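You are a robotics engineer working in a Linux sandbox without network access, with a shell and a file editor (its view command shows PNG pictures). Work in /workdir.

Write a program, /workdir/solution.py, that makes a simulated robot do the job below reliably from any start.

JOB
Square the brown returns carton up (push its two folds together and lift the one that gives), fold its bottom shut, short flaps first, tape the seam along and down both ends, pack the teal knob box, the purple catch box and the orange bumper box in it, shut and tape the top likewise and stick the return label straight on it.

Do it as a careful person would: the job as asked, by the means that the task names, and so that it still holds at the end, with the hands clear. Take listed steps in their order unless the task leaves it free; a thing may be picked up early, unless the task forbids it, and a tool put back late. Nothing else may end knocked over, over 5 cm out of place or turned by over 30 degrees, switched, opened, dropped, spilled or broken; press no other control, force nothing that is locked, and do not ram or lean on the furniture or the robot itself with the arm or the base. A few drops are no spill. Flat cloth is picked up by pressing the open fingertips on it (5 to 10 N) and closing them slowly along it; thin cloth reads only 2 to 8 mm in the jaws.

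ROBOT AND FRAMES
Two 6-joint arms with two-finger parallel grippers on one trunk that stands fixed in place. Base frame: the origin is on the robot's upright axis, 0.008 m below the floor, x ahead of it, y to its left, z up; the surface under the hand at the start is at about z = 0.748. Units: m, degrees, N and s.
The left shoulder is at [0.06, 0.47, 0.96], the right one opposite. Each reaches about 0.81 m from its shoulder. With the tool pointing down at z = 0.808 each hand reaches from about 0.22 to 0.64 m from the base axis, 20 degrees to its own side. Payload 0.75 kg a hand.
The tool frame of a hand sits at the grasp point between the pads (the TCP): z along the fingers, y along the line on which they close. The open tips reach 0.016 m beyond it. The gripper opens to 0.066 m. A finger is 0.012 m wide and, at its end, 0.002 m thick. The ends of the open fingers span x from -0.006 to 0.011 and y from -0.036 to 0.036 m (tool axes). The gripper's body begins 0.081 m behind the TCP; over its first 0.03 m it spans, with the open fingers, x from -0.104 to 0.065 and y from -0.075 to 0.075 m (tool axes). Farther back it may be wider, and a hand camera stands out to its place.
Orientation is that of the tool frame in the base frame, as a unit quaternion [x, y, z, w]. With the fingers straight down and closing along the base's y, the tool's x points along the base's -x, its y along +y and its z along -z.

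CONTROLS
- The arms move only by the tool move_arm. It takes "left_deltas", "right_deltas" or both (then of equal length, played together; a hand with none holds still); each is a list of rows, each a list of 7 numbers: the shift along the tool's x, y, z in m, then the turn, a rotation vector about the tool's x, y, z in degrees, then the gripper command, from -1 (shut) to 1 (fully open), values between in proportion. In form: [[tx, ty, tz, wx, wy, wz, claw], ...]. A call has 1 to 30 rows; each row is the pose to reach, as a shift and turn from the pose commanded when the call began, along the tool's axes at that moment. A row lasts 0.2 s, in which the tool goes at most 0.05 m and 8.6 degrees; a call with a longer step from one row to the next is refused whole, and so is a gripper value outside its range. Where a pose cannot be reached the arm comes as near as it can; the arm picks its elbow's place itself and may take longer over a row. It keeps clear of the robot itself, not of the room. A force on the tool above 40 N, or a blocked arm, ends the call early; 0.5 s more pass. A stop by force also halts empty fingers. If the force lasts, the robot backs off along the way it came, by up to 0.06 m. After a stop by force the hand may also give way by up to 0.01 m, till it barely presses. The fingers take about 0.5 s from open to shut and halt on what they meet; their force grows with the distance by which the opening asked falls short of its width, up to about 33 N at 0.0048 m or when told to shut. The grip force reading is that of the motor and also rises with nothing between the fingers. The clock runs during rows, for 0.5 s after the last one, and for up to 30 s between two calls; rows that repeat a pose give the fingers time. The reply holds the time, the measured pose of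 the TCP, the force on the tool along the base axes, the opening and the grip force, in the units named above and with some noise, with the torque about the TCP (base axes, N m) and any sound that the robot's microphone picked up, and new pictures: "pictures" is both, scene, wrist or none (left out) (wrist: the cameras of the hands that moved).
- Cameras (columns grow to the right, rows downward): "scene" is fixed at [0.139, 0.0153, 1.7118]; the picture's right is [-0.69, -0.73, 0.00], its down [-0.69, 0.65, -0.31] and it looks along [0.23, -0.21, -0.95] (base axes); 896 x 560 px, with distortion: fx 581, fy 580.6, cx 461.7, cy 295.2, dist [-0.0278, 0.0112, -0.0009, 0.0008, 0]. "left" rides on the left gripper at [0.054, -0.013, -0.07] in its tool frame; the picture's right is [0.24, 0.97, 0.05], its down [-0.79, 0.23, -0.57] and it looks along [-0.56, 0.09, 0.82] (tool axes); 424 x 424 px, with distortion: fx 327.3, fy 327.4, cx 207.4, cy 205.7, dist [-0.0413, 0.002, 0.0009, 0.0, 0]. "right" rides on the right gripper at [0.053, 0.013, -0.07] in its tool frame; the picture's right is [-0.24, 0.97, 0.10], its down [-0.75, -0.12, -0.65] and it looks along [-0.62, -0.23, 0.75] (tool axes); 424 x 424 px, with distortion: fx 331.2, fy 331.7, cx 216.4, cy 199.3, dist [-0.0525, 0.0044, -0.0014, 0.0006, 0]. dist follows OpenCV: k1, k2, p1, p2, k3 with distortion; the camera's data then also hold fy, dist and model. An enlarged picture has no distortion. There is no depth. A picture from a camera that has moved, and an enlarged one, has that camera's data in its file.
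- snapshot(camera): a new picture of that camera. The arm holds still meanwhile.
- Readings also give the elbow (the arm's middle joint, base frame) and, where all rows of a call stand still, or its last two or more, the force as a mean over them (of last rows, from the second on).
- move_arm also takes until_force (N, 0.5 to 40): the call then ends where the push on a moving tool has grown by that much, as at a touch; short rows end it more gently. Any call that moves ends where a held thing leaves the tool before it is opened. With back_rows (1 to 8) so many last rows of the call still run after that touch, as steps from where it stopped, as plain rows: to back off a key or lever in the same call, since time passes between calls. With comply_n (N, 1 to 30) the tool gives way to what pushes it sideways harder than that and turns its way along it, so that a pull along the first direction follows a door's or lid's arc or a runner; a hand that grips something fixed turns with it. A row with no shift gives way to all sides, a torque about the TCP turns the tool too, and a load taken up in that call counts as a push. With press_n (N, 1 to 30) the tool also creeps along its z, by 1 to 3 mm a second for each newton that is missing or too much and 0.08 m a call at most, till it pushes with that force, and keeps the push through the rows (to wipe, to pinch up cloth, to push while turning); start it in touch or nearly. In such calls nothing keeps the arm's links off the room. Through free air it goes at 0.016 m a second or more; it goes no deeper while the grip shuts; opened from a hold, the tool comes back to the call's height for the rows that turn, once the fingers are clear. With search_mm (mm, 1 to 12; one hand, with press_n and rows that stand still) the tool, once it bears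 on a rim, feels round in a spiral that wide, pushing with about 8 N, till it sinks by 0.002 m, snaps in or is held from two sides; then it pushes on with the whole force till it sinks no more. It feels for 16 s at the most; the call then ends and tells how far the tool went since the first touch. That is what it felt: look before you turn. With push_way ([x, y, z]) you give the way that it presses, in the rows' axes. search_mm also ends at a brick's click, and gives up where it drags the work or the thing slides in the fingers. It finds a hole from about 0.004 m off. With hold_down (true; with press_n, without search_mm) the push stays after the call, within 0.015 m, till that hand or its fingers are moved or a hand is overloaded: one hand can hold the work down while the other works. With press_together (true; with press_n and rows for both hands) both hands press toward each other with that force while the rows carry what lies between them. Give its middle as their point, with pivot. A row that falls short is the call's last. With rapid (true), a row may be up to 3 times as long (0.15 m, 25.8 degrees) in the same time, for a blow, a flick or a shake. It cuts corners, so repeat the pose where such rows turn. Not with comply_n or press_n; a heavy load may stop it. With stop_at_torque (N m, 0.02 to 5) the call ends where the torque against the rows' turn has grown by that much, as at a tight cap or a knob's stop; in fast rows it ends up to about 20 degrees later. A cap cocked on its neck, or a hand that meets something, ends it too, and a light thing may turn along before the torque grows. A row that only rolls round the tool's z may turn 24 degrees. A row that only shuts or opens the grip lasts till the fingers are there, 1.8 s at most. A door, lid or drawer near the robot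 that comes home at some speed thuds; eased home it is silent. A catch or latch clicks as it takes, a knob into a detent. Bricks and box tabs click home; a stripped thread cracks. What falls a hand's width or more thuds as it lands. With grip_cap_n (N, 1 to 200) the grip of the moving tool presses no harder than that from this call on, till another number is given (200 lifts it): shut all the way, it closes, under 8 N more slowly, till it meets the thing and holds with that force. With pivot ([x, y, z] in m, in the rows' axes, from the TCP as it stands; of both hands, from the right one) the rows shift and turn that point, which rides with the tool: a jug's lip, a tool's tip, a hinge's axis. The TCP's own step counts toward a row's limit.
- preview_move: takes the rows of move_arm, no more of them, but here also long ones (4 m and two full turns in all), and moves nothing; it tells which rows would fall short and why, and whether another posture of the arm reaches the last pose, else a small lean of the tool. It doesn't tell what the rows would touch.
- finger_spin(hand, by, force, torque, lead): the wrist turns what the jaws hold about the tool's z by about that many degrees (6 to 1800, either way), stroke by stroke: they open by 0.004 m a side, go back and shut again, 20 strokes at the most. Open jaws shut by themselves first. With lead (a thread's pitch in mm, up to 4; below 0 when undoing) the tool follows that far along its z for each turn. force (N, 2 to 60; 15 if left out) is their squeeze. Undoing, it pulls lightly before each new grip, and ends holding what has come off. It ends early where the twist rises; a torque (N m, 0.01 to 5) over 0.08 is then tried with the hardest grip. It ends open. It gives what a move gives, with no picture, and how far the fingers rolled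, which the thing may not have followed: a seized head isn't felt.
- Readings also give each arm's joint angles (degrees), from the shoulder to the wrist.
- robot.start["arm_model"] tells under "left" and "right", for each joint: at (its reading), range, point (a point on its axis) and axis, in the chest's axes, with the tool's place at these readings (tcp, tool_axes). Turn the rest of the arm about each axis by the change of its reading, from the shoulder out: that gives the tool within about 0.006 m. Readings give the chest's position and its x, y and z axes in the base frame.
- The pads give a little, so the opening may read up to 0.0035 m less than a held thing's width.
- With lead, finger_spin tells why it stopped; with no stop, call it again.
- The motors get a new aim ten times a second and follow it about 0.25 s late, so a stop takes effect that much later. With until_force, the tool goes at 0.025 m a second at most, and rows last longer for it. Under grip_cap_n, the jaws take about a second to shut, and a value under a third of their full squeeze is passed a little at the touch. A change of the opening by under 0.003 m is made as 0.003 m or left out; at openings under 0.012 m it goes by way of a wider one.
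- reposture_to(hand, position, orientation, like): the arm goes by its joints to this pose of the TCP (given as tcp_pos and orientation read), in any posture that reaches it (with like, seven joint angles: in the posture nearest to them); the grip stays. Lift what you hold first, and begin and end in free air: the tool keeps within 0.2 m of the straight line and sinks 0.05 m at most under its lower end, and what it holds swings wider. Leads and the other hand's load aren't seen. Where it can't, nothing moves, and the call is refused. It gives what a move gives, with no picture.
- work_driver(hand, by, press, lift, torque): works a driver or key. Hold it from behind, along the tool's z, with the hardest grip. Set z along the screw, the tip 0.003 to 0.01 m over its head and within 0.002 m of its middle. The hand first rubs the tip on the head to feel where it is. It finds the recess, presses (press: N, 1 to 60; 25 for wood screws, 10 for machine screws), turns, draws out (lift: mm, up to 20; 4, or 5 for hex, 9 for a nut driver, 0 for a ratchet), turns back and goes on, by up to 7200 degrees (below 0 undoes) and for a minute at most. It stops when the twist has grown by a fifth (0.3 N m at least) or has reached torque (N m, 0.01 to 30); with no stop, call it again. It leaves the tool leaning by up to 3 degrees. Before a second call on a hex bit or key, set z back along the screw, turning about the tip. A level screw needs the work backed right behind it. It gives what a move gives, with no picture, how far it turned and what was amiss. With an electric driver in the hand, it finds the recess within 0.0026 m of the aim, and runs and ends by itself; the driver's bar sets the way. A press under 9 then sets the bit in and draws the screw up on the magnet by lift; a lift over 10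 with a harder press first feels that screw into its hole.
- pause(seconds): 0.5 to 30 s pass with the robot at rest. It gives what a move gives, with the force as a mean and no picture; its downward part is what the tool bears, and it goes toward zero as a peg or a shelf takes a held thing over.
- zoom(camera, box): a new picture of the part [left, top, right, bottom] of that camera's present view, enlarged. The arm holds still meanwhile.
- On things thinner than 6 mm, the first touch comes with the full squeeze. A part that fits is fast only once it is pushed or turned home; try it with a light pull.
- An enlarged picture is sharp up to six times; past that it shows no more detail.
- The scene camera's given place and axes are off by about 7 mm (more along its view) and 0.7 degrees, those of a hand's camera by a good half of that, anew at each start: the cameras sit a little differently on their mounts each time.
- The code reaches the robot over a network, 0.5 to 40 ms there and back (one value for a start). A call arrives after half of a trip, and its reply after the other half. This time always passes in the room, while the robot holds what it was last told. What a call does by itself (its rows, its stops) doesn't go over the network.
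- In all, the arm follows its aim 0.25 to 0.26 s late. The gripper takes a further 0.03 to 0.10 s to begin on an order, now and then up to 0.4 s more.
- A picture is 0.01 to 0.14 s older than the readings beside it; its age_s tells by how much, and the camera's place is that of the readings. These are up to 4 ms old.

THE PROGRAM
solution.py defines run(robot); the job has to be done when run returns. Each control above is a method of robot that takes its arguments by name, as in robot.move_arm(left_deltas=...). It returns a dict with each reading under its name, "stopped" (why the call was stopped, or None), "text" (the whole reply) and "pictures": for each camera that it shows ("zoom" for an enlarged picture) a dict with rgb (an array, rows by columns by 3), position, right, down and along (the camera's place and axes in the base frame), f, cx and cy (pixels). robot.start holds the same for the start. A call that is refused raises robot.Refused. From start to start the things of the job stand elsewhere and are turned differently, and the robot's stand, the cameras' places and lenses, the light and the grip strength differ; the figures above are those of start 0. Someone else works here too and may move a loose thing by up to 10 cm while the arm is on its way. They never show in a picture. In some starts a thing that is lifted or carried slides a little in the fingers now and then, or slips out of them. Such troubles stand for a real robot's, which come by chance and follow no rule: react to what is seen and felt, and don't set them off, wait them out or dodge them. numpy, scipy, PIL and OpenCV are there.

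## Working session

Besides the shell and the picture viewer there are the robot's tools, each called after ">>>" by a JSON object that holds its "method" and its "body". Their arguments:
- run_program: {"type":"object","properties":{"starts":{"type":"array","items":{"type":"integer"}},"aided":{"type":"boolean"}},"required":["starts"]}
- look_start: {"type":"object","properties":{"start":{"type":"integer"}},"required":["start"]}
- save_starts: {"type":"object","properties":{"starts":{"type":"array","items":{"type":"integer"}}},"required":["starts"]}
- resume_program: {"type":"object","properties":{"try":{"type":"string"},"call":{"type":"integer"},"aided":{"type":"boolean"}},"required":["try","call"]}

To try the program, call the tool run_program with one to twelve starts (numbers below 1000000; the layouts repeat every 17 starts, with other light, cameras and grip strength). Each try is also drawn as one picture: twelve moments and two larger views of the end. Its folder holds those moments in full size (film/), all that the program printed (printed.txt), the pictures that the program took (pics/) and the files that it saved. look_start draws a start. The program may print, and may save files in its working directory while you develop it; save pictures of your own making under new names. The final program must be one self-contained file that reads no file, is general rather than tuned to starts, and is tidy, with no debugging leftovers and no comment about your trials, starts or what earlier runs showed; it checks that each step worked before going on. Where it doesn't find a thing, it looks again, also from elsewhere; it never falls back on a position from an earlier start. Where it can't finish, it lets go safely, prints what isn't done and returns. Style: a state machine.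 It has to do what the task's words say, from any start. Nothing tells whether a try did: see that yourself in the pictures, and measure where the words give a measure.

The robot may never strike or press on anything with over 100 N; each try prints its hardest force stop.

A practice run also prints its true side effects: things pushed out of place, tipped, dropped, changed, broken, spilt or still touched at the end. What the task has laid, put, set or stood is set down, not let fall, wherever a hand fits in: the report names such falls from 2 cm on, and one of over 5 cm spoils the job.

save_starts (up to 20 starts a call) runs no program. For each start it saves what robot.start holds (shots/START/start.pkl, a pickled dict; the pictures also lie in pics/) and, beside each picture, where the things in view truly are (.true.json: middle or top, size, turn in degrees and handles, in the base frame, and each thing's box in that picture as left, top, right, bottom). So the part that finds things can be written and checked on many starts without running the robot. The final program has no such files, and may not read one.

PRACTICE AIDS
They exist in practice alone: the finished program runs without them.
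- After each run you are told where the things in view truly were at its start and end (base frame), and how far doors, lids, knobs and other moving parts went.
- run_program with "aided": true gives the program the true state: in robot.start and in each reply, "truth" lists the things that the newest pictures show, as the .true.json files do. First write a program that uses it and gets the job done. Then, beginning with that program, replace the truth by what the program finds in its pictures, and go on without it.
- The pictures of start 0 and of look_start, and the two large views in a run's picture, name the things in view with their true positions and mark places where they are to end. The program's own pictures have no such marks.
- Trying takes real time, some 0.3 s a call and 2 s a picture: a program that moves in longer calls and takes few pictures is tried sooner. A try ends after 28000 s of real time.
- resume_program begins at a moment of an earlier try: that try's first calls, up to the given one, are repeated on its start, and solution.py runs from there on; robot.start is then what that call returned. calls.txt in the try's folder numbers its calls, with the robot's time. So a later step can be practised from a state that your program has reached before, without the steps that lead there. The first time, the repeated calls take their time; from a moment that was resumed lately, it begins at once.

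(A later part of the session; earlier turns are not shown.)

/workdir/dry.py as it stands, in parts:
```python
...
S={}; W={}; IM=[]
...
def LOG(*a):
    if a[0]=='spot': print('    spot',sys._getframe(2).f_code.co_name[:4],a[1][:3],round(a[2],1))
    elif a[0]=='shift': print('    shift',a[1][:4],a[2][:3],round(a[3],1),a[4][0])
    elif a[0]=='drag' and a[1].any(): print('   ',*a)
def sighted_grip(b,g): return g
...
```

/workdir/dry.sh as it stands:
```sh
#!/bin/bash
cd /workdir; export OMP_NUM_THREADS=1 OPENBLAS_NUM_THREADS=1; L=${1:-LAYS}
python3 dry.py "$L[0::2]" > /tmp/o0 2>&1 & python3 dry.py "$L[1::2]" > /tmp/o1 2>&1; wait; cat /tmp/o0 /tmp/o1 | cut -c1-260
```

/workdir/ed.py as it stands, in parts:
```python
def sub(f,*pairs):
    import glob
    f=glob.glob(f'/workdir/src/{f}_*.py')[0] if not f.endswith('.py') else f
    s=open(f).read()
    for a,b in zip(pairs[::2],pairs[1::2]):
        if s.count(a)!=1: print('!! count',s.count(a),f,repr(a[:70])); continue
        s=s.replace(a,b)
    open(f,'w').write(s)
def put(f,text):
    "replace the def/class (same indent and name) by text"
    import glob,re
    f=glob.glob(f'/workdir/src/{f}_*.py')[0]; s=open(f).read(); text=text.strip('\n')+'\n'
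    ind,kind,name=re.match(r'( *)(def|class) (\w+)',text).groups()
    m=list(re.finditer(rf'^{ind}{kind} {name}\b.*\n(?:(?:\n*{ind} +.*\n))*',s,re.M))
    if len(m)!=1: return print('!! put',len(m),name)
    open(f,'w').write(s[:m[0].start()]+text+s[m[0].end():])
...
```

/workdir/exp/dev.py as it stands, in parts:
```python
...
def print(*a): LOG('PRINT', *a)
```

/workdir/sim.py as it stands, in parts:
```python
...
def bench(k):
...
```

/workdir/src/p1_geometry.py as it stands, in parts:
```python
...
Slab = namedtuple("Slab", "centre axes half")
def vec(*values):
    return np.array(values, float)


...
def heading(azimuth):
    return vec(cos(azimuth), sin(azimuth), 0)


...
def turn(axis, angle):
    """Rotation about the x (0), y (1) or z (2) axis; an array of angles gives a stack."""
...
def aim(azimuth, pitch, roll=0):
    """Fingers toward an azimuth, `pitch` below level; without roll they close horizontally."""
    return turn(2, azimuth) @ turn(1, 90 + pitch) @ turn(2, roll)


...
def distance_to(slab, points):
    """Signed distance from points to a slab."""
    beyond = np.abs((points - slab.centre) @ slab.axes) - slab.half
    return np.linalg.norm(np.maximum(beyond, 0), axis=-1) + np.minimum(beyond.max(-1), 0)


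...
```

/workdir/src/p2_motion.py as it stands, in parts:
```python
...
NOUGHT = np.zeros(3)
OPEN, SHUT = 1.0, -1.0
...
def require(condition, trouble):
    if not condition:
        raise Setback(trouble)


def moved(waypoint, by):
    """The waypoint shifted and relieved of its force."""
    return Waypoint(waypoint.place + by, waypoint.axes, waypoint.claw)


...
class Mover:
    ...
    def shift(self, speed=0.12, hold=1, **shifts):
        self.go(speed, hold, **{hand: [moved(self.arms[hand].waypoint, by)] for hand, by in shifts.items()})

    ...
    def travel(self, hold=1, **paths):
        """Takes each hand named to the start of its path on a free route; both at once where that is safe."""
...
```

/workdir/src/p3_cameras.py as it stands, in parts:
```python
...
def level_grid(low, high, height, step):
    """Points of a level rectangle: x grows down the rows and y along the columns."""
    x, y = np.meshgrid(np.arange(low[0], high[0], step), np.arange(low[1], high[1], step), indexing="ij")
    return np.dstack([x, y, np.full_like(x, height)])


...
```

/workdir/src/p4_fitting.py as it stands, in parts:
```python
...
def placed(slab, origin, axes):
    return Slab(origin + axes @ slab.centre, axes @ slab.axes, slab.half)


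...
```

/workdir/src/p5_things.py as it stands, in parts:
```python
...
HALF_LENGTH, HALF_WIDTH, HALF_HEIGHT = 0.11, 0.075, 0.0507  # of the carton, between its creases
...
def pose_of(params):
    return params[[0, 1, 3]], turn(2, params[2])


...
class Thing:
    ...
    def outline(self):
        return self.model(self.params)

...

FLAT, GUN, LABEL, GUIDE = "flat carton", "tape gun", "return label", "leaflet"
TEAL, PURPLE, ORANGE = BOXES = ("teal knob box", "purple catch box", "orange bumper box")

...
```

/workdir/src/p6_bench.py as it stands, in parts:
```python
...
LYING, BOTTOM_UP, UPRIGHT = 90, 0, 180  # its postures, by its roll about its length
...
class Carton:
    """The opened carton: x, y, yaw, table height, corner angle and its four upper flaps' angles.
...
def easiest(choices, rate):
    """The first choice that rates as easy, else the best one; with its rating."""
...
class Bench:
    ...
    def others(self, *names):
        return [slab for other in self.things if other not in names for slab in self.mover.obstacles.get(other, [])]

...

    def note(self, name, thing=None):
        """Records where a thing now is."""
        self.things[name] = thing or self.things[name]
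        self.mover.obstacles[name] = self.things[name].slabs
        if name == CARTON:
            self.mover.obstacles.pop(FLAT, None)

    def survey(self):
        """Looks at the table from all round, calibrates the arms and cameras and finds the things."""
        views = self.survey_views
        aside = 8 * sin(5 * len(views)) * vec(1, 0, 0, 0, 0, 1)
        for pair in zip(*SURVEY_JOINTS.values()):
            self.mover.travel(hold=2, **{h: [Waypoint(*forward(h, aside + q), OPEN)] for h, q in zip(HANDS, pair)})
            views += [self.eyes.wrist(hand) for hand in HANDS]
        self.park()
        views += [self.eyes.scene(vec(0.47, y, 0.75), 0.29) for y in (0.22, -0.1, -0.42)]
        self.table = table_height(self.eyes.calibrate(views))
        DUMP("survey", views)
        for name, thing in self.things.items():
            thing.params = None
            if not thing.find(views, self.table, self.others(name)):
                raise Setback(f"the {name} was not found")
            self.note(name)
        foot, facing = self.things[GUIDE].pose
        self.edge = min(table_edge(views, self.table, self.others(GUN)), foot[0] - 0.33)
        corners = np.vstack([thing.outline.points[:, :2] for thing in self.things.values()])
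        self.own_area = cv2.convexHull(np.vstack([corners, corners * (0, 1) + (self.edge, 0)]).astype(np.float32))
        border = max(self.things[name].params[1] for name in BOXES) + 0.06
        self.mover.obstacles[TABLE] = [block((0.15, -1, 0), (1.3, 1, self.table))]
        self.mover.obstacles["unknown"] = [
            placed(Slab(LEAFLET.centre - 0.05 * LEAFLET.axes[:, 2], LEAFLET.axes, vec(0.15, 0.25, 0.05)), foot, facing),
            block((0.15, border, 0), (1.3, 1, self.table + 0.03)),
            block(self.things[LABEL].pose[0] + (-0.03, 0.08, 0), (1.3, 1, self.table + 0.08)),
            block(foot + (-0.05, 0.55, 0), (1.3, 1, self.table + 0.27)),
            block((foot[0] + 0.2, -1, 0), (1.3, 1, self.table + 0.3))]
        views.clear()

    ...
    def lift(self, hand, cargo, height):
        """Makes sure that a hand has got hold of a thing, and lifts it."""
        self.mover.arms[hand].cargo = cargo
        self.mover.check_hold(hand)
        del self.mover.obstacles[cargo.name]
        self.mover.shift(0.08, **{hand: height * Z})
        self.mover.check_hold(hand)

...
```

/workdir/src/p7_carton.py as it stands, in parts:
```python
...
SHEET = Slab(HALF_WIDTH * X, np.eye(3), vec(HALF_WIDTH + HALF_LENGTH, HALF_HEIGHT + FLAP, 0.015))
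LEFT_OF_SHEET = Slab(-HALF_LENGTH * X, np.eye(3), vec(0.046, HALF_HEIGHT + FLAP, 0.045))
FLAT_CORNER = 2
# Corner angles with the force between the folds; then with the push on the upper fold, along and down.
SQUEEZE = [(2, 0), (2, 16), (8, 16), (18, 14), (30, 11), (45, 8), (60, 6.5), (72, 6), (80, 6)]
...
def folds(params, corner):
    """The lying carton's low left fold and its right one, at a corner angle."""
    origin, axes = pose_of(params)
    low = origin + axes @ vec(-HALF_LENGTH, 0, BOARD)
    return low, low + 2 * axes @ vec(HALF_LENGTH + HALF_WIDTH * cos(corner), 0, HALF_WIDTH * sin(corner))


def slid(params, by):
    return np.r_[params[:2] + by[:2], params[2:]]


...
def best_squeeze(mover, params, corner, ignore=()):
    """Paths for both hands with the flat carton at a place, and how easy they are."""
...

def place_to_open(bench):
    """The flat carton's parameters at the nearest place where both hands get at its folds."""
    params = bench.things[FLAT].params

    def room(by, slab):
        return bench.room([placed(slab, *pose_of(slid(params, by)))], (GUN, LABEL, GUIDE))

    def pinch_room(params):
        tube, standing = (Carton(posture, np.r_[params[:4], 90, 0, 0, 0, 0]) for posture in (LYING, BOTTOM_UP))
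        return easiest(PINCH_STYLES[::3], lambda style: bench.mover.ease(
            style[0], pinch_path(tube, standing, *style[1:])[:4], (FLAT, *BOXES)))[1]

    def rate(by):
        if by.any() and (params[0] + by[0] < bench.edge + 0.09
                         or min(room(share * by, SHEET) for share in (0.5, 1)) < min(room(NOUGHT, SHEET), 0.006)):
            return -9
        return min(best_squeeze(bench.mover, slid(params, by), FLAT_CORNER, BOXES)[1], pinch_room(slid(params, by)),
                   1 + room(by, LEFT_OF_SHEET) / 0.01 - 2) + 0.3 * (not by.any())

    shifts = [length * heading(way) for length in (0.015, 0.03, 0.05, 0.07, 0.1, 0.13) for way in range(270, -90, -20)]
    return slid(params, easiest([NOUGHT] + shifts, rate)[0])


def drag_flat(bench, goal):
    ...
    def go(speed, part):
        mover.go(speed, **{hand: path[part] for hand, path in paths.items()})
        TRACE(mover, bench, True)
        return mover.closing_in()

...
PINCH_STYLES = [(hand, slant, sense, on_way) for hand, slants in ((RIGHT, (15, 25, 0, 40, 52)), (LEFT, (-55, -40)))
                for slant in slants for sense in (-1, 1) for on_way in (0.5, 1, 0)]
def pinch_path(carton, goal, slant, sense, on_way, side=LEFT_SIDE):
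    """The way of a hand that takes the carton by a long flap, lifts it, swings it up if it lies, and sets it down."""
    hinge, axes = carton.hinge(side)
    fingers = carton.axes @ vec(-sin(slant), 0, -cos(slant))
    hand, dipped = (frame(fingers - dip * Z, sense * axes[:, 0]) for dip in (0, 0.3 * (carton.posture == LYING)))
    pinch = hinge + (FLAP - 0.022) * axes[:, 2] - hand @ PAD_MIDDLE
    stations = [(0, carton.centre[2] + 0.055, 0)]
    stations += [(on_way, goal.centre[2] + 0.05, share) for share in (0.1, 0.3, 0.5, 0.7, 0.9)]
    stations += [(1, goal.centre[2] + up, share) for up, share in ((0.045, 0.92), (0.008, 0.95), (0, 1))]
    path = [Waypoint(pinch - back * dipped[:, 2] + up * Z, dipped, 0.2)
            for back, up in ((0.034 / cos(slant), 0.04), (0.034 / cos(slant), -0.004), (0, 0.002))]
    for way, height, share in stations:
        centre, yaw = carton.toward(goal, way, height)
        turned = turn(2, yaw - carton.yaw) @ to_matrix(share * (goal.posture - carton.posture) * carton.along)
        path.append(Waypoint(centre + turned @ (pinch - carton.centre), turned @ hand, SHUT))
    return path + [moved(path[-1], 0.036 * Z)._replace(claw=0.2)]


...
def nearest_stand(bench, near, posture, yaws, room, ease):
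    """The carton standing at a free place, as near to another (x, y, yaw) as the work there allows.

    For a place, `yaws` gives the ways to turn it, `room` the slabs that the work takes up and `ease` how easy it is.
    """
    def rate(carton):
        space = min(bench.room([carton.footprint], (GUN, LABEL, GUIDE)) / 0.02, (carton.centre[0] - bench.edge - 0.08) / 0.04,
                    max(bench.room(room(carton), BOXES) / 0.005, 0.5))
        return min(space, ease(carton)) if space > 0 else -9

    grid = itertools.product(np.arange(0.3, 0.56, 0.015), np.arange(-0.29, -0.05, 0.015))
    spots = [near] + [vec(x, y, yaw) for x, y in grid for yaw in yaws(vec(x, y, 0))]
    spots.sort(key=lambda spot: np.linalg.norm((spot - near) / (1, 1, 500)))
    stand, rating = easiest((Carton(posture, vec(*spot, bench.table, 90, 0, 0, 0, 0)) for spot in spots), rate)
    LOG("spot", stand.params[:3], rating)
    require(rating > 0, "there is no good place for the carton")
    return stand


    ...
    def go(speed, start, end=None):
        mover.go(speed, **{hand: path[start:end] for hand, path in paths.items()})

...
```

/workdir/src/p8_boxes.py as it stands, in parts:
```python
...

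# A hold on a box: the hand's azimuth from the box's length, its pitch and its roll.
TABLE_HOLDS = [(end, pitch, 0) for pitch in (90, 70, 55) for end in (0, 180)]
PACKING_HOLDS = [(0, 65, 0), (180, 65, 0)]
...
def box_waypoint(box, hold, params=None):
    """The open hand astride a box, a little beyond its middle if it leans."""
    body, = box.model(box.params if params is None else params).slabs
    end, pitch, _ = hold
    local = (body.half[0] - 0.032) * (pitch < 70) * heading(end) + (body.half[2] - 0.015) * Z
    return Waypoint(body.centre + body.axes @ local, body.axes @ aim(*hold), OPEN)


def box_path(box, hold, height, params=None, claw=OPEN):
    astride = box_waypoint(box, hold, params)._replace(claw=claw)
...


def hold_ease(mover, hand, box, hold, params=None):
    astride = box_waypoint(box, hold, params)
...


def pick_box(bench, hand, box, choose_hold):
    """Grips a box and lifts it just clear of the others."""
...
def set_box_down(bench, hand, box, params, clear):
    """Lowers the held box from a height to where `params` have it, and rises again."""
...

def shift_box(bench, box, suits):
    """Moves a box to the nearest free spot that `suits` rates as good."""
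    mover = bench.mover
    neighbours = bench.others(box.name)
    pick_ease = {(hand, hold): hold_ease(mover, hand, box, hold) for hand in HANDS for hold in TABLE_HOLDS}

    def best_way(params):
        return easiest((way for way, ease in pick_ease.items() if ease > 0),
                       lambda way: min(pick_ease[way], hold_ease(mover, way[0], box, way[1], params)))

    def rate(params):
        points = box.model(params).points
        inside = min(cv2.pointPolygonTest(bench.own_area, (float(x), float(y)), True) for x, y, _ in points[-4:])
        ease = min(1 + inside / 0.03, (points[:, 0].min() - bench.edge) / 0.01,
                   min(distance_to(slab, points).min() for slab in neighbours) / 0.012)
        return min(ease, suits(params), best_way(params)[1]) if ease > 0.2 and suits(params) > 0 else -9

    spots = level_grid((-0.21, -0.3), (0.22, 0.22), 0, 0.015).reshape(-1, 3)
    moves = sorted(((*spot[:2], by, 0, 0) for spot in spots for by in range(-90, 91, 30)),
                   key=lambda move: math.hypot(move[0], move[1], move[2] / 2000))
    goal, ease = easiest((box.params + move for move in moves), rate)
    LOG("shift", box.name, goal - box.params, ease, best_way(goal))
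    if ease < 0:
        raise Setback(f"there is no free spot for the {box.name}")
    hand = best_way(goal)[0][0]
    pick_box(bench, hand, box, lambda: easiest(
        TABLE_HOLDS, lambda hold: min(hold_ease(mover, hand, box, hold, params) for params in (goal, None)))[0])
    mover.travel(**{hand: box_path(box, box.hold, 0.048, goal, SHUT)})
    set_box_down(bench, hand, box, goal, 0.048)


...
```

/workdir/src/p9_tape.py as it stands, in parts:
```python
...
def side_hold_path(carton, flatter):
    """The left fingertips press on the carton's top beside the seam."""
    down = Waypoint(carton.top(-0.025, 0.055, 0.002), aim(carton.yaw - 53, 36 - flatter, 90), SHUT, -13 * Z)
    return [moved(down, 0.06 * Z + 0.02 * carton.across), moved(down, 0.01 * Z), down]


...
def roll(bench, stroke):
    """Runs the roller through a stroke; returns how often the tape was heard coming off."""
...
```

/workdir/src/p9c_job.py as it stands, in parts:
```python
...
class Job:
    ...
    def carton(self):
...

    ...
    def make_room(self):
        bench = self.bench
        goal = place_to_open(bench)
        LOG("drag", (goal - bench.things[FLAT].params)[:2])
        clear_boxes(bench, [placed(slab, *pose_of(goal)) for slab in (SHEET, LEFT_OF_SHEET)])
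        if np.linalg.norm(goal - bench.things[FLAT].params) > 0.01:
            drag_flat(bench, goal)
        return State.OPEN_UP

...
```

View /workdir/v/a.jpg

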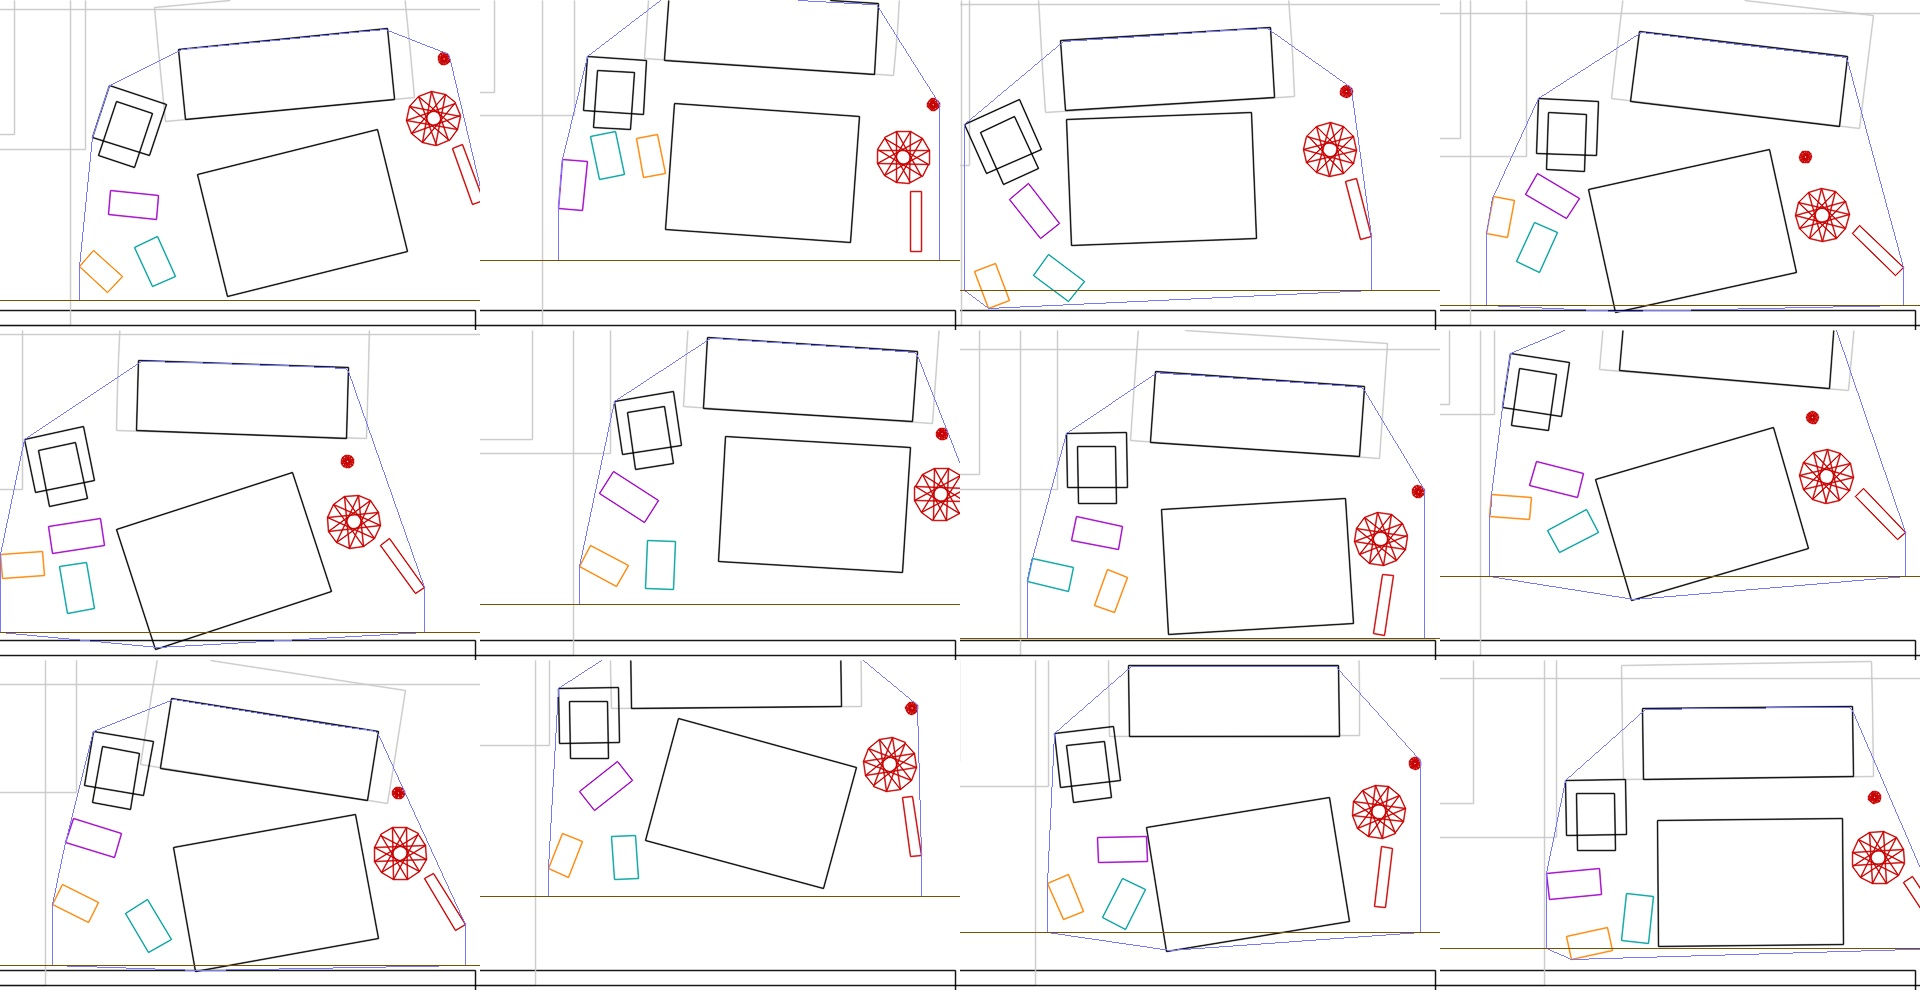

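```bash
cd /workdir && cat > _e.py <<'EOF'
from ed import *
put('p6','''def easiest(choices, *ratings):
    """The first choice that is easy by all ratings, else the one whose worst rating is best; with that rating."""
    best, best_ease = None, -np.inf
    for choice in choices:
        ease = np.inf
        for rate in ratings:
            if ease > best_ease:
                ease = min(ease, rate(choice))
        if ease > best_ease:
            best, best_ease = choice, ease
        if best_ease >= 0.6:
            break
    return best, best_ease
''')
sub('p6','''    def note(self, name, thing=None):''','''    def box_ease(self, slabs):
        """Rates a space as easy if no box is in it, else as fairly so, since boxes can be moved."""
        room = self.room(slabs, BOXES)
        return 1 if room > 0.002 else 0.55 + 2 * room

    def note(self, name, thing=None):''',
'''foot[0] - 0.33)
''','''foot[0] - 0.33,
                        *(self.things[name].outline.points[:, 0].min() for name in BOXES))
''')
put('p7','''def place_to_open(bench):
    """The flat carton's parameters at the nearest place where both hands get at its folds."""
    params = bench.things[FLAT].params

    def at(slab, by):
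        return [placed(slab, *pose_of(slid(params, by)))]

    def slide_ease(by):
        rooms = [bench.room(at(SHEET, share * by), FIXTURES) for share in (0, 0.5, 1)]
        free = params[0] + by[0] > bench.edge + 0.09 and min(rooms) >= min(rooms[0], 0.006)
        return 1 if free or not by.any() else -9

    def pinch_ease(by):
        tube, standing = (Carton(posture, np.r_[slid(params, by)[:4], 90, 0, 0, 0, 0]) for posture in (LYING, BOTTOM_UP))
        return easiest(PINCH_STYLES[::3], lambda style: bench.mover.ease(
            style[0], pinch_path(tube, standing, *style[1:])[:4], (FLAT, *BOXES)))[1] + 0.3

    shifts = [length * heading(way) for length in (0.015, 0.03, 0.05, 0.07, 0.1, 0.13) for way in range(270, -90, -20)]
    return slid(params, easiest(
        [NOUGHT] + shifts, slide_ease, lambda by: bench.room(at(LEFT_OF_SHEET, by), FIXTURES) / 0.01 - 0.7,
        lambda by: bench.box_ease(at(SHEET, by) + at(LEFT_OF_SHEET, by)),
        lambda by: best_squeeze(bench.mover, slid(params, by), FLAT_CORNER, BOXES)[1], pinch_ease)[0])
''')
sub('p7','''    def rate(carton):
        space = min(bench.room([carton.footprint], (GUN, LABEL, GUIDE)) / 0.02, (carton.centre[0] - bench.edge - 0.08) / 0.04,
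                    max(bench.room(room(carton), BOXES) / 0.005, 0.5))
        return min(space, ease(carton)) if space > 0 else -9

''','','''for spot in spots), rate)
    LOG("spot", stand''','''for spot in spots),
                            lambda carton: (carton.centre[0] - bench.edge - 0.08) / 0.04,
                            lambda carton: bench.room([carton.footprint], FIXTURES) / 0.02,
                            lambda carton: bench.box_ease(room(carton)), ease)
    LOG("spot", stand''')
sub('p5','''FLAT, GUN, LABEL, GUIDE = "flat carton", "tape gun", "return label", "leaflet"
''','''FLAT = "flat carton"
GUN, LABEL, GUIDE = FIXTURES = ("tape gun", "return label", "leaflet")
''')
sub('p8','''its pitch and its roll.
TABLE_HOLDS = [(end, pitch, 0) for pitch in (90, 70, 55) for end in (0, 180)]''','''its pitch and its lean to the side.
TABLE_HOLDS = [(end, pitch, sway) for sway in (0, 9, -9) for pitch in (90, 70, 55) for end in (0, 180)]''',
'end, pitch, _ = hold','end, pitch, sway = hold',
'body.axes @ aim(*hold), OPEN)','body.axes @ aim(end, pitch) @ turn(0, sway), OPEN)')
put('p8','''def shift_box(bench, box, suits):
    """Moves a box to the nearest free spot that `suits` rates as good."""
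    mover = bench.mover
    neighbours = bench.others(box.name)
    pick_ease = {(hand, hold): hold_ease(mover, hand, box, hold) for hold in TABLE_HOLDS for hand in HANDS}
    ways = [way for way, ease in pick_ease.items() if ease > min(max(pick_ease.values()) - 0.3, 0.4)]

    def best_way(params):
        return easiest(ways, lambda way: hold_ease(mover, way[0], box, way[1], params))

    def room(params):
        points = box.model(params).points
        inside = min(cv2.pointPolygonTest(bench.own_area, (float(x), float(y)), True) for x, y, _ in points[-4:])
        return min(1 + inside / 0.03, (points[:, 0].min() - bench.edge) / 0.01,
                   min(distance_to(slab, points).min() for slab in neighbours) / 0.012)

    spots = level_grid((-0.21, -0.3), (0.22, 0.22), 0, 0.015).reshape(-1, 3)
    moves = sorted(((*spot[:2], by, 0, 0) for spot in spots for by in range(-90, 91, 30)),
                   key=lambda move: math.hypot(move[0], move[1], move[2] / 2000))
    goal, ease = easiest((box.params + move for move in moves), room, suits, lambda params: best_way(params)[1])
    LOG("shift", box.name, goal - box.params, ease, best_way(goal))
    require(ease > 0, f"there is no free spot for the {box.name}")
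    hand = best_way(goal)[0][0]
    pick_box(bench, hand, box, lambda: easiest(TABLE_HOLDS, lambda hold: hold_ease(mover, hand, box, hold),
                                               lambda hold: hold_ease(mover, hand, box, hold, goal))[0])
    mover.travel(**{hand: box_path(box, box.hold, 0.048, goal, SHUT)})
    set_box_down(bench, hand, box, goal, 0.048)
''')
sub('dry.py',"    elif a[0]=='drag'","    elif a[0]=='reach': print('   ',*a)\n    elif a[0]=='drag'","if a[0]=='spot': print(","if a[0]=='spot' and S.get(c:=sys._getframe(2).f_code.co_name)!=str(a): S[c]=str(a); print(")
EOF
python3 _e.py && echo > _e.py; (time ./dry.sh '[1,7,6,5,10,15]') 2>&1 | grep -v "robot s"
```

```text
LAYOUT 1
    drag [-0.043 -0.025]
    shift oran [ -0.075   0.03  -30.   ] 0.8 ('right', (0, 70, -9))
    spot work [  0.39   -0.17  -37.726] 0.8
    spot next [  0.39   -0.215 -50.   ] 0.7
    spot turn [  0.465  -0.2   -55.   ] 0.8
    spot next [  0.39   -0.17  -37.726] 0.8
    shift teal [-0.15  0.   30.  ] 0.7 ('left', (0, 70, 0))
    PACK ['l: q3 58 q2=54@0 retur 1@0b20'] 4
    shift purp [-0.075 -0.06  60.   ] 0.6 ('left', (0, 90, 0))
    shift oran [-0.    0.03 60.  ] 0.7 ('left', (0, 90, 9))
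    reach left [-49.604  49.917  67.561 -65.696  35.719 178.081] 39 40
    FAIL TAPE [] go:216 < go:18 < tape_seam:135 < tape:130 Setback("a move is beyond the left arm's reach")
LAYOUT 6
    drag [-0.03  -0.005]
    spot work [  0.345  -0.165 -33.   ] 1
    spot next [  0.345  -0.165 -33.   ] 0.8
    spot turn [  0.375  -0.29  -80.   ] 0.6
    spot work [  0.375  -0.17  -36.397] 0.8
    spot next [  0.375  -0.17  -36.397] 0.9
    shift teal [-0.015 -0.03   0.   ] 0.7 ('left', (0, 90, 0))
    shift purp [ -0.   0. -30.] 0.7 ('left', (0, 90, 9))
    reach left [-51.292  47.27   72.649 -68.972  32.335 180.283] 39 40
    FAIL TAPE [] go:216 < go:18 < tape_seam:135 < tape:130 Setback("a move is beyond the left arm's reach")
LAYOUT 10
    drag [-0.113 -0.065]
    OPEN_UP ['l: q3 46 q2=65@2 teal  1@2b11'] 0
    SQUARE ['l: q3 48 q2=63@0 teal  11@0b11'] 0
    spot work [  0.435  -0.155 -39.97 ] 0.3
    spot next [  0.435  -0.155 -80.   ] 0.7
    spot turn [  0.465  -0.2   -55.   ] 1
    spot next [  0.435  -0.155 -39.97 ] 0.7
    reach left [-42.927  48.14   60.197 -71.202  46.7   181.224] 38 39
    FAIL TAPE [] go:216 < go:18 < tape_seam:135 < tape:130 Setback("a move is beyond the left arm's reach")
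LAYOUT 7
    drag [0.069 0.012]
    shift teal [-0.    0.03  0.  ] 0.9 ('left', (0, 90, 0))
    shift purp [ -0.   0. -60.] 0.8 ('left', (0, 90, 9))
    spot work [  0.42   -0.17  -40.194] 0.6
    spot next [  0.42  -0.17 -80.  ] 0.8
    spot turn [  0.465  -0.17  -55.   ] 0.8
    spot next [  0.42   -0.17  -40.194] 0.8
    reach left [-45.08   48.795  60.345 -72.002  44.713 181.483] 38 39
    FAIL TAPE [] go:216 < go:18 < tape_seam:135 < tape:130 Setback("a move is beyond the left arm's reach")
LAYOUT 5
    drag [-0.043  0.025]
    OPEN_UP ['l: q3 48 q2=66@0 teal  -3@0b11'] 0
    spot work [  0.36   -0.215 -39.635] 0.6
    spot next [  0.36  -0.23 -50.  ] 0.6
    spot turn [  0.435  -0.215 -80.   ] 0.5
    shift teal [ -0.045   0.015 -90.   ] 0.3 ('right', (180, 90, 0))
    shift purp [-0.     0.015 30.   ] 0.3 ('right', (0, 55, 9))
    SET_IN_PLACE [] 18
    spot work [  0.375  -0.2   -39.399] 0.8
    spot next [  0.375  -0.2   -39.399] 1
    spot turn [  0.435  -0.215 -80.   ] 1
    spot work [  0.375  -0.2   -39.399] 0.9
    shift teal [ 0.045  0.    60.   ] 0.7 ('left', (0, 70, 0))
    shift purp [ -0.015  -0.03  -30.   ] 0.7 ('left', (180, 70, -9))
    STICK_LABEL ['ARMS -0.009', 'ARMS -0.009', 'l: q3 79 q2=56@1 orang -33@1b18'] 0
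LAYOUT 15
    drag [-0.049 -0.009]
    shift teal [0.03 0.03 0.  ] 0.3 ('right', (0, 90, 0))
    OPEN_UP ['l: q3 72 q2=53@0 teal  -3@3b3'] 0
    SQUARE ['l: q3 74 q2=51@0 teal  0@0b2'] 0
    spot work [  0.345  -0.23  -39.899] 0.6
    spot next [  0.345  -0.23  -39.899] 0.4
    spot turn [  0.375  -0.23  -80.   ] 0.5
    shift teal [ 0.21  -0.075 90.   ] 0.6 ('right', (0, 70, 0))
    shift purp [ -0.     0.03 -90.  ] 0.6 ('left', (0, 90, 0))
    reach right [ 57.605 -19.693 178.813  10.942 -65.437 -93.087] 7 32
    FAIL SET_IN_PLACE [] go:216 < go:18 < carry_by_flap:210 < set_in_place:96 Setback("a move is beyond the right arm's reach")

real	1m37.228s
user	3m10.036s
sys	0m0.409s
```

```bash
cd /workdir && cat > _e.py <<'EOF'
from ed import *
put('p6','''    def box_ease(self, slabs):
        """Rates a space as easy if no box is in it, else as fairly so, since boxes can be moved."""
        return 0.61 - 0.08 * sum(self.room(slabs, [name]) < 0.002 for name in BOXES)
''')
sub('p9','aim(carton.yaw - 53, 36 - flatter, 90)','aim(carton.yaw - 42, 38 - flatter, -90)')
sub('p7','''    stations = [(0, carton.centre[2] + 0.055, 0)]
''','''    stations = [(0, carton.centre[2] + 0.055, 0), (on_way / 2, goal.centre[2] + 0.03, 0.05)]
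''',
'''FLAT_CORNER = 2
''','''LEFT_HAND_ROOM = Slab(-(HALF_LENGTH + 0.07) * X, np.eye(3), vec(0.07, 0.03, 0.045))
FLAT_CORNER = 2
''',
'''        lambda by: best_squeeze(bench.mover, slid(params, by), FLAT_CORNER, BOXES)[1], pinch_ease)[0])
''','''        lambda by: best_squeeze(bench.mover, slid(params, by), FLAT_CORNER, BOXES)[1],
        lambda by: bench.box_ease(opening_room(bench.mover, slid(params, by))), pinch_ease)[0])
''',
'''        lambda by: bench.box_ease(at(SHEET, by) + at(LEFT_OF_SHEET, by)),
''','',
'''def place_to_open(bench):''','''def opening_room(mover, params):
    """The space on the table that must be free of boxes for the carton to be opened at a place."""
    hindered = best_squeeze(mover, params, FLAT_CORNER)[1] < min(best_squeeze(mover, params, FLAT_CORNER, BOXES)[1], 0.4)
    return [placed(slab, *pose_of(params)) for slab in [SHEET, LEFT_OF_SHEET] + [LEFT_HAND_ROOM] * int(hindered)]


def place_to_open(bench):''')
sub('p9c','[placed(slab, *pose_of(goal)) for slab in (SHEET, LEFT_OF_SHEET)]','opening_room(self.mover, goal)')
EOF
python3 _e.py && echo > _e.py; (time ./dry.sh) 2>&1 | grep -v "robot s\|STICK\|spot.* \(0.[6-9]\|1\)$"
```

```text
LAYOUT 0
    PACK ['r: q3 59 q2=55@1 shoul 1@1b15'] 0
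LAYOUT 2
    drag [ 0.   -0.03]
    shift teal [ 0.015 -0.015  0.   ] 0.6 ('left', (0, 90, 0))
    shift purp [-0.045 -0.09  30.   ] 0.8 ('left', (0, 90, 0))
    shift oran [ 0.045 -0.135 60.   ] 0.6 ('left', (180, 90, 0))
    PACK ['l: q3 138 q3=138@0 shoul -4@0b18'] 5
LAYOUT 4
    drag [-0.013  0.007]
    shift purp [-0.     0.015 30.   ] 0.6 ('left', (180, 90, 0))
    shift teal [-0.   -0.06 60.  ] 0.8 ('left', (0, 90, 0))
    shift purp [ -0.045  -0.105 -60.   ] 0.6 ('left', (0, 90, 0))
    shift oran [ -0.03   -0.165 -30.   ] 0.6 ('left', (0, 90, 0))
LAYOUT 6
    drag [-0.03  -0.005]
    shift teal [-0.015 -0.03   0.   ] 0.7 ('left', (0, 90, 0))
    shift purp [ -0.   0. -30.] 0.7 ('left', (0, 90, 9))
LAYOUT 9
    drag [-0.03  -0.005]
    shift teal [0.075 0.03  0.   ] 0.6 ('left', (0, 90, 0))
    spot turn [  0.375  -0.17  -80.   ] 0.5
    shift teal [ 0.075 -0.03  60.   ] 0.7 ('left', (180, 55, 0))
    SET_IN_PLACE [] 15
    shift purp [-0.045 -0.09   0.   ] 0.7 ('left', (0, 90, 0))
    shift oran [-0.015 -0.06   0.   ] 0.7 ('left', (0, 90, 0))
LAYOUT 12
    drag [-0.01  -0.028]
    shift purp [-0.    0.03  0.  ] 0.9 ('left', (180, 70, 0))
    spot turn [  0.42   -0.185 -67.   ] 0.5
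    shift teal [ 0.15  0.12 30.  ] 0.8 ('left', (0, 90, 0))
    shift teal [-0.12  -0.075  0.   ] 0.7 ('left', (0, 90, 0))
    shift purp [-0.    -0.015  0.   ] 0.8 ('left', (180, 70, 0))
    shift oran [-0.    -0.015 30.   ] 0.9 ('left', (0, 90, 0))
LAYOUT 1
    drag [-0.019 -0.023]
    shift oran [ -0.075   0.03  -30.   ] 0.8 ('right', (0, 70, -9))
    shift teal [-0.15  0.   30.  ] 0.7 ('left', (0, 70, 0))
    PACK ['l: q3 58 q2=54@0 retur 1@0b20'] 4
    shift purp [-0.075 -0.06  60.   ] 0.6 ('left', (0, 90, 0))
    shift oran [-0.    0.03 60.  ] 0.7 ('left', (0, 90, 9))
LAYOUT 3
    drag [-0.019  0.023]
    shift purp [  0.015   0.03  -60.   ] 0.8 ('left', (0, 70, 0))
    MAKE_ROOM ['l: q3 104 q2=33@1 retur -7@0b20'] 2
    shift teal [ -0.015  -0.03  -60.   ] 0.8 ('left', (0, 90, 0))
    shift purp [-0.045 -0.06  60.   ] 0.6 ('left', (0, 90, 0))
    PACK ['l: q3 81 q2=37@0 retur -7@0b20'] 2
    shift oran [-0.03  -0.105 60.   ] 0.7 ('left', (0, 90, 0))
LAYOUT 5
    drag [-0.049  0.009]
    shift purp [-0.03  0.03 30.  ] 0.6 ('right', (0, 55, 9))
    OPEN_UP ['l: q3 47 q2=68@2 teal  -4@2b11'] 0
    SQUARE ['l: q3 51 q2=65@0 teal  -2@0b11'] 0
    spot turn [  0.375  -0.26  -80.   ] 0.5
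    shift teal [ 0.105 -0.015  0.   ] 0.7 ('right', (0, 70, 0))
    shift teal [ 0.045  0.    30.   ] 0.7 ('right', (0, 70, 9))
    PACK ['r: q3 70 q2=45@0 retur -4@0b20'] 1
    shift purp [ -0.015  -0.03  -30.   ] 0.9 ('left', (180, 70, 0))
LAYOUT 7
    drag [-0.01   0.028]
    shift teal [-0.03   0.045 60.   ] 0.8 ('left', (0, 90, 0))
    shift purp [ 0.015  0.    30.   ] 1.0 ('left', (180, 70, 0))
    shift teal [-0.   -0.03 60.  ] 0.9 ('left', (0, 90, 0))
    shift purp [ -0.105  -0.045 -60.   ] 0.7 ('left', (180, 70, 0))
    shift oran [ -0.045  -0.12  -30.   ] 0.7 ('left', (0, 90, 0))
LAYOUT 10
    drag [-0.069  0.012]
    shift teal [  0.03    0.045 -30.   ] 0.7 ('left', (0, 90, 0))
    OPEN_UP ['l: q3 54 q2=60@0 teal  3@3b3'] 0
    shift teal [ -0.045  -0.015 -90.   ] 0.7 ('left', (180, 90, 0))
    shift purp [ -0.165  -0.015 -60.   ] 0.9 ('left', (180, 70, 0))
    shift oran [ -0.03   -0.075 -90.   ] 0.6 ('left', (0, 90, 0))
LAYOUT 15
    drag [-0.015  0.003]
    shift teal [0.03  0.045 0.   ] 0.1 ('right', (0, 90, 0))
    OPEN_UP ['l: q3 71 q2=53@0 teal  -3@3b3'] 0
    SQUARE ['l: q3 73 q2=51@0 teal  -0@0b2'] 0
    spot next [  0.39  -0.2  -50.  ] 0.4
    spot turn [  0.375  -0.2   -80.   ] 0.4
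    shift teal [ -0.06    0.015 -60.   ] 0.0 ('right', (180, 90, 0))
    shift purp [0.045 0.    0.   ] 0.3 ('left', (180, 70, -9))
    SET_IN_PLACE ['l: q3 95 q2=38@1 retur -10@0b18'] 46
    shift teal [  0.06    0.045 -30.   ] 0.7 ('right', (180, 70, 0))
    PACK ['r: q3 101 q2=35@1 shoul -2@1b11'] 1
    shift purp [ -0.045   0.    -60.   ] 0.6 ('left', (180, 70, -9))
    PACK ['l: q3 95 q2=33@0 retur -10@0b18'] 1
    shift oran [0.03 0.   0.  ] 1 ('left', (0, 90, -9))
    PACK ['l: q3 61 q6=-169@0 shoul -0@1b3'] 1

real	4m27.824s
user	8m33.142s
sys	0m0.905s
```

```bash
cd /workdir && cat > _e.py <<'EOF'
from ed import *
sub('p6','''        self.mover.shift(0.08, **{hand: height * Z})
''','''        start = self.mover.arms[hand].waypoint
        rises = ([moved(start, 0.015 * Z), moved(start, 0.035 * Z + by), moved(start, height * Z + by)]
                 for by in [NOUGHT] + [0.025 * heading(way) for way in range(0, 360, 45) if cargo.name in BOXES])
        self.mover.go(0.08, **{hand: easiest(rises, lambda path: self.mover.ease(hand, path[2:]))[0]})
''')
sub('p8','''min(distance_to(slab, points).min() for slab in neighbours) / 0.012)''',
'''min(distance_to(slab, np.vstack([points, points + 0.042 * Z])).min() for slab in neighbours) / 0.012)''')
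EOF
./B DONE
```

```text
built
```

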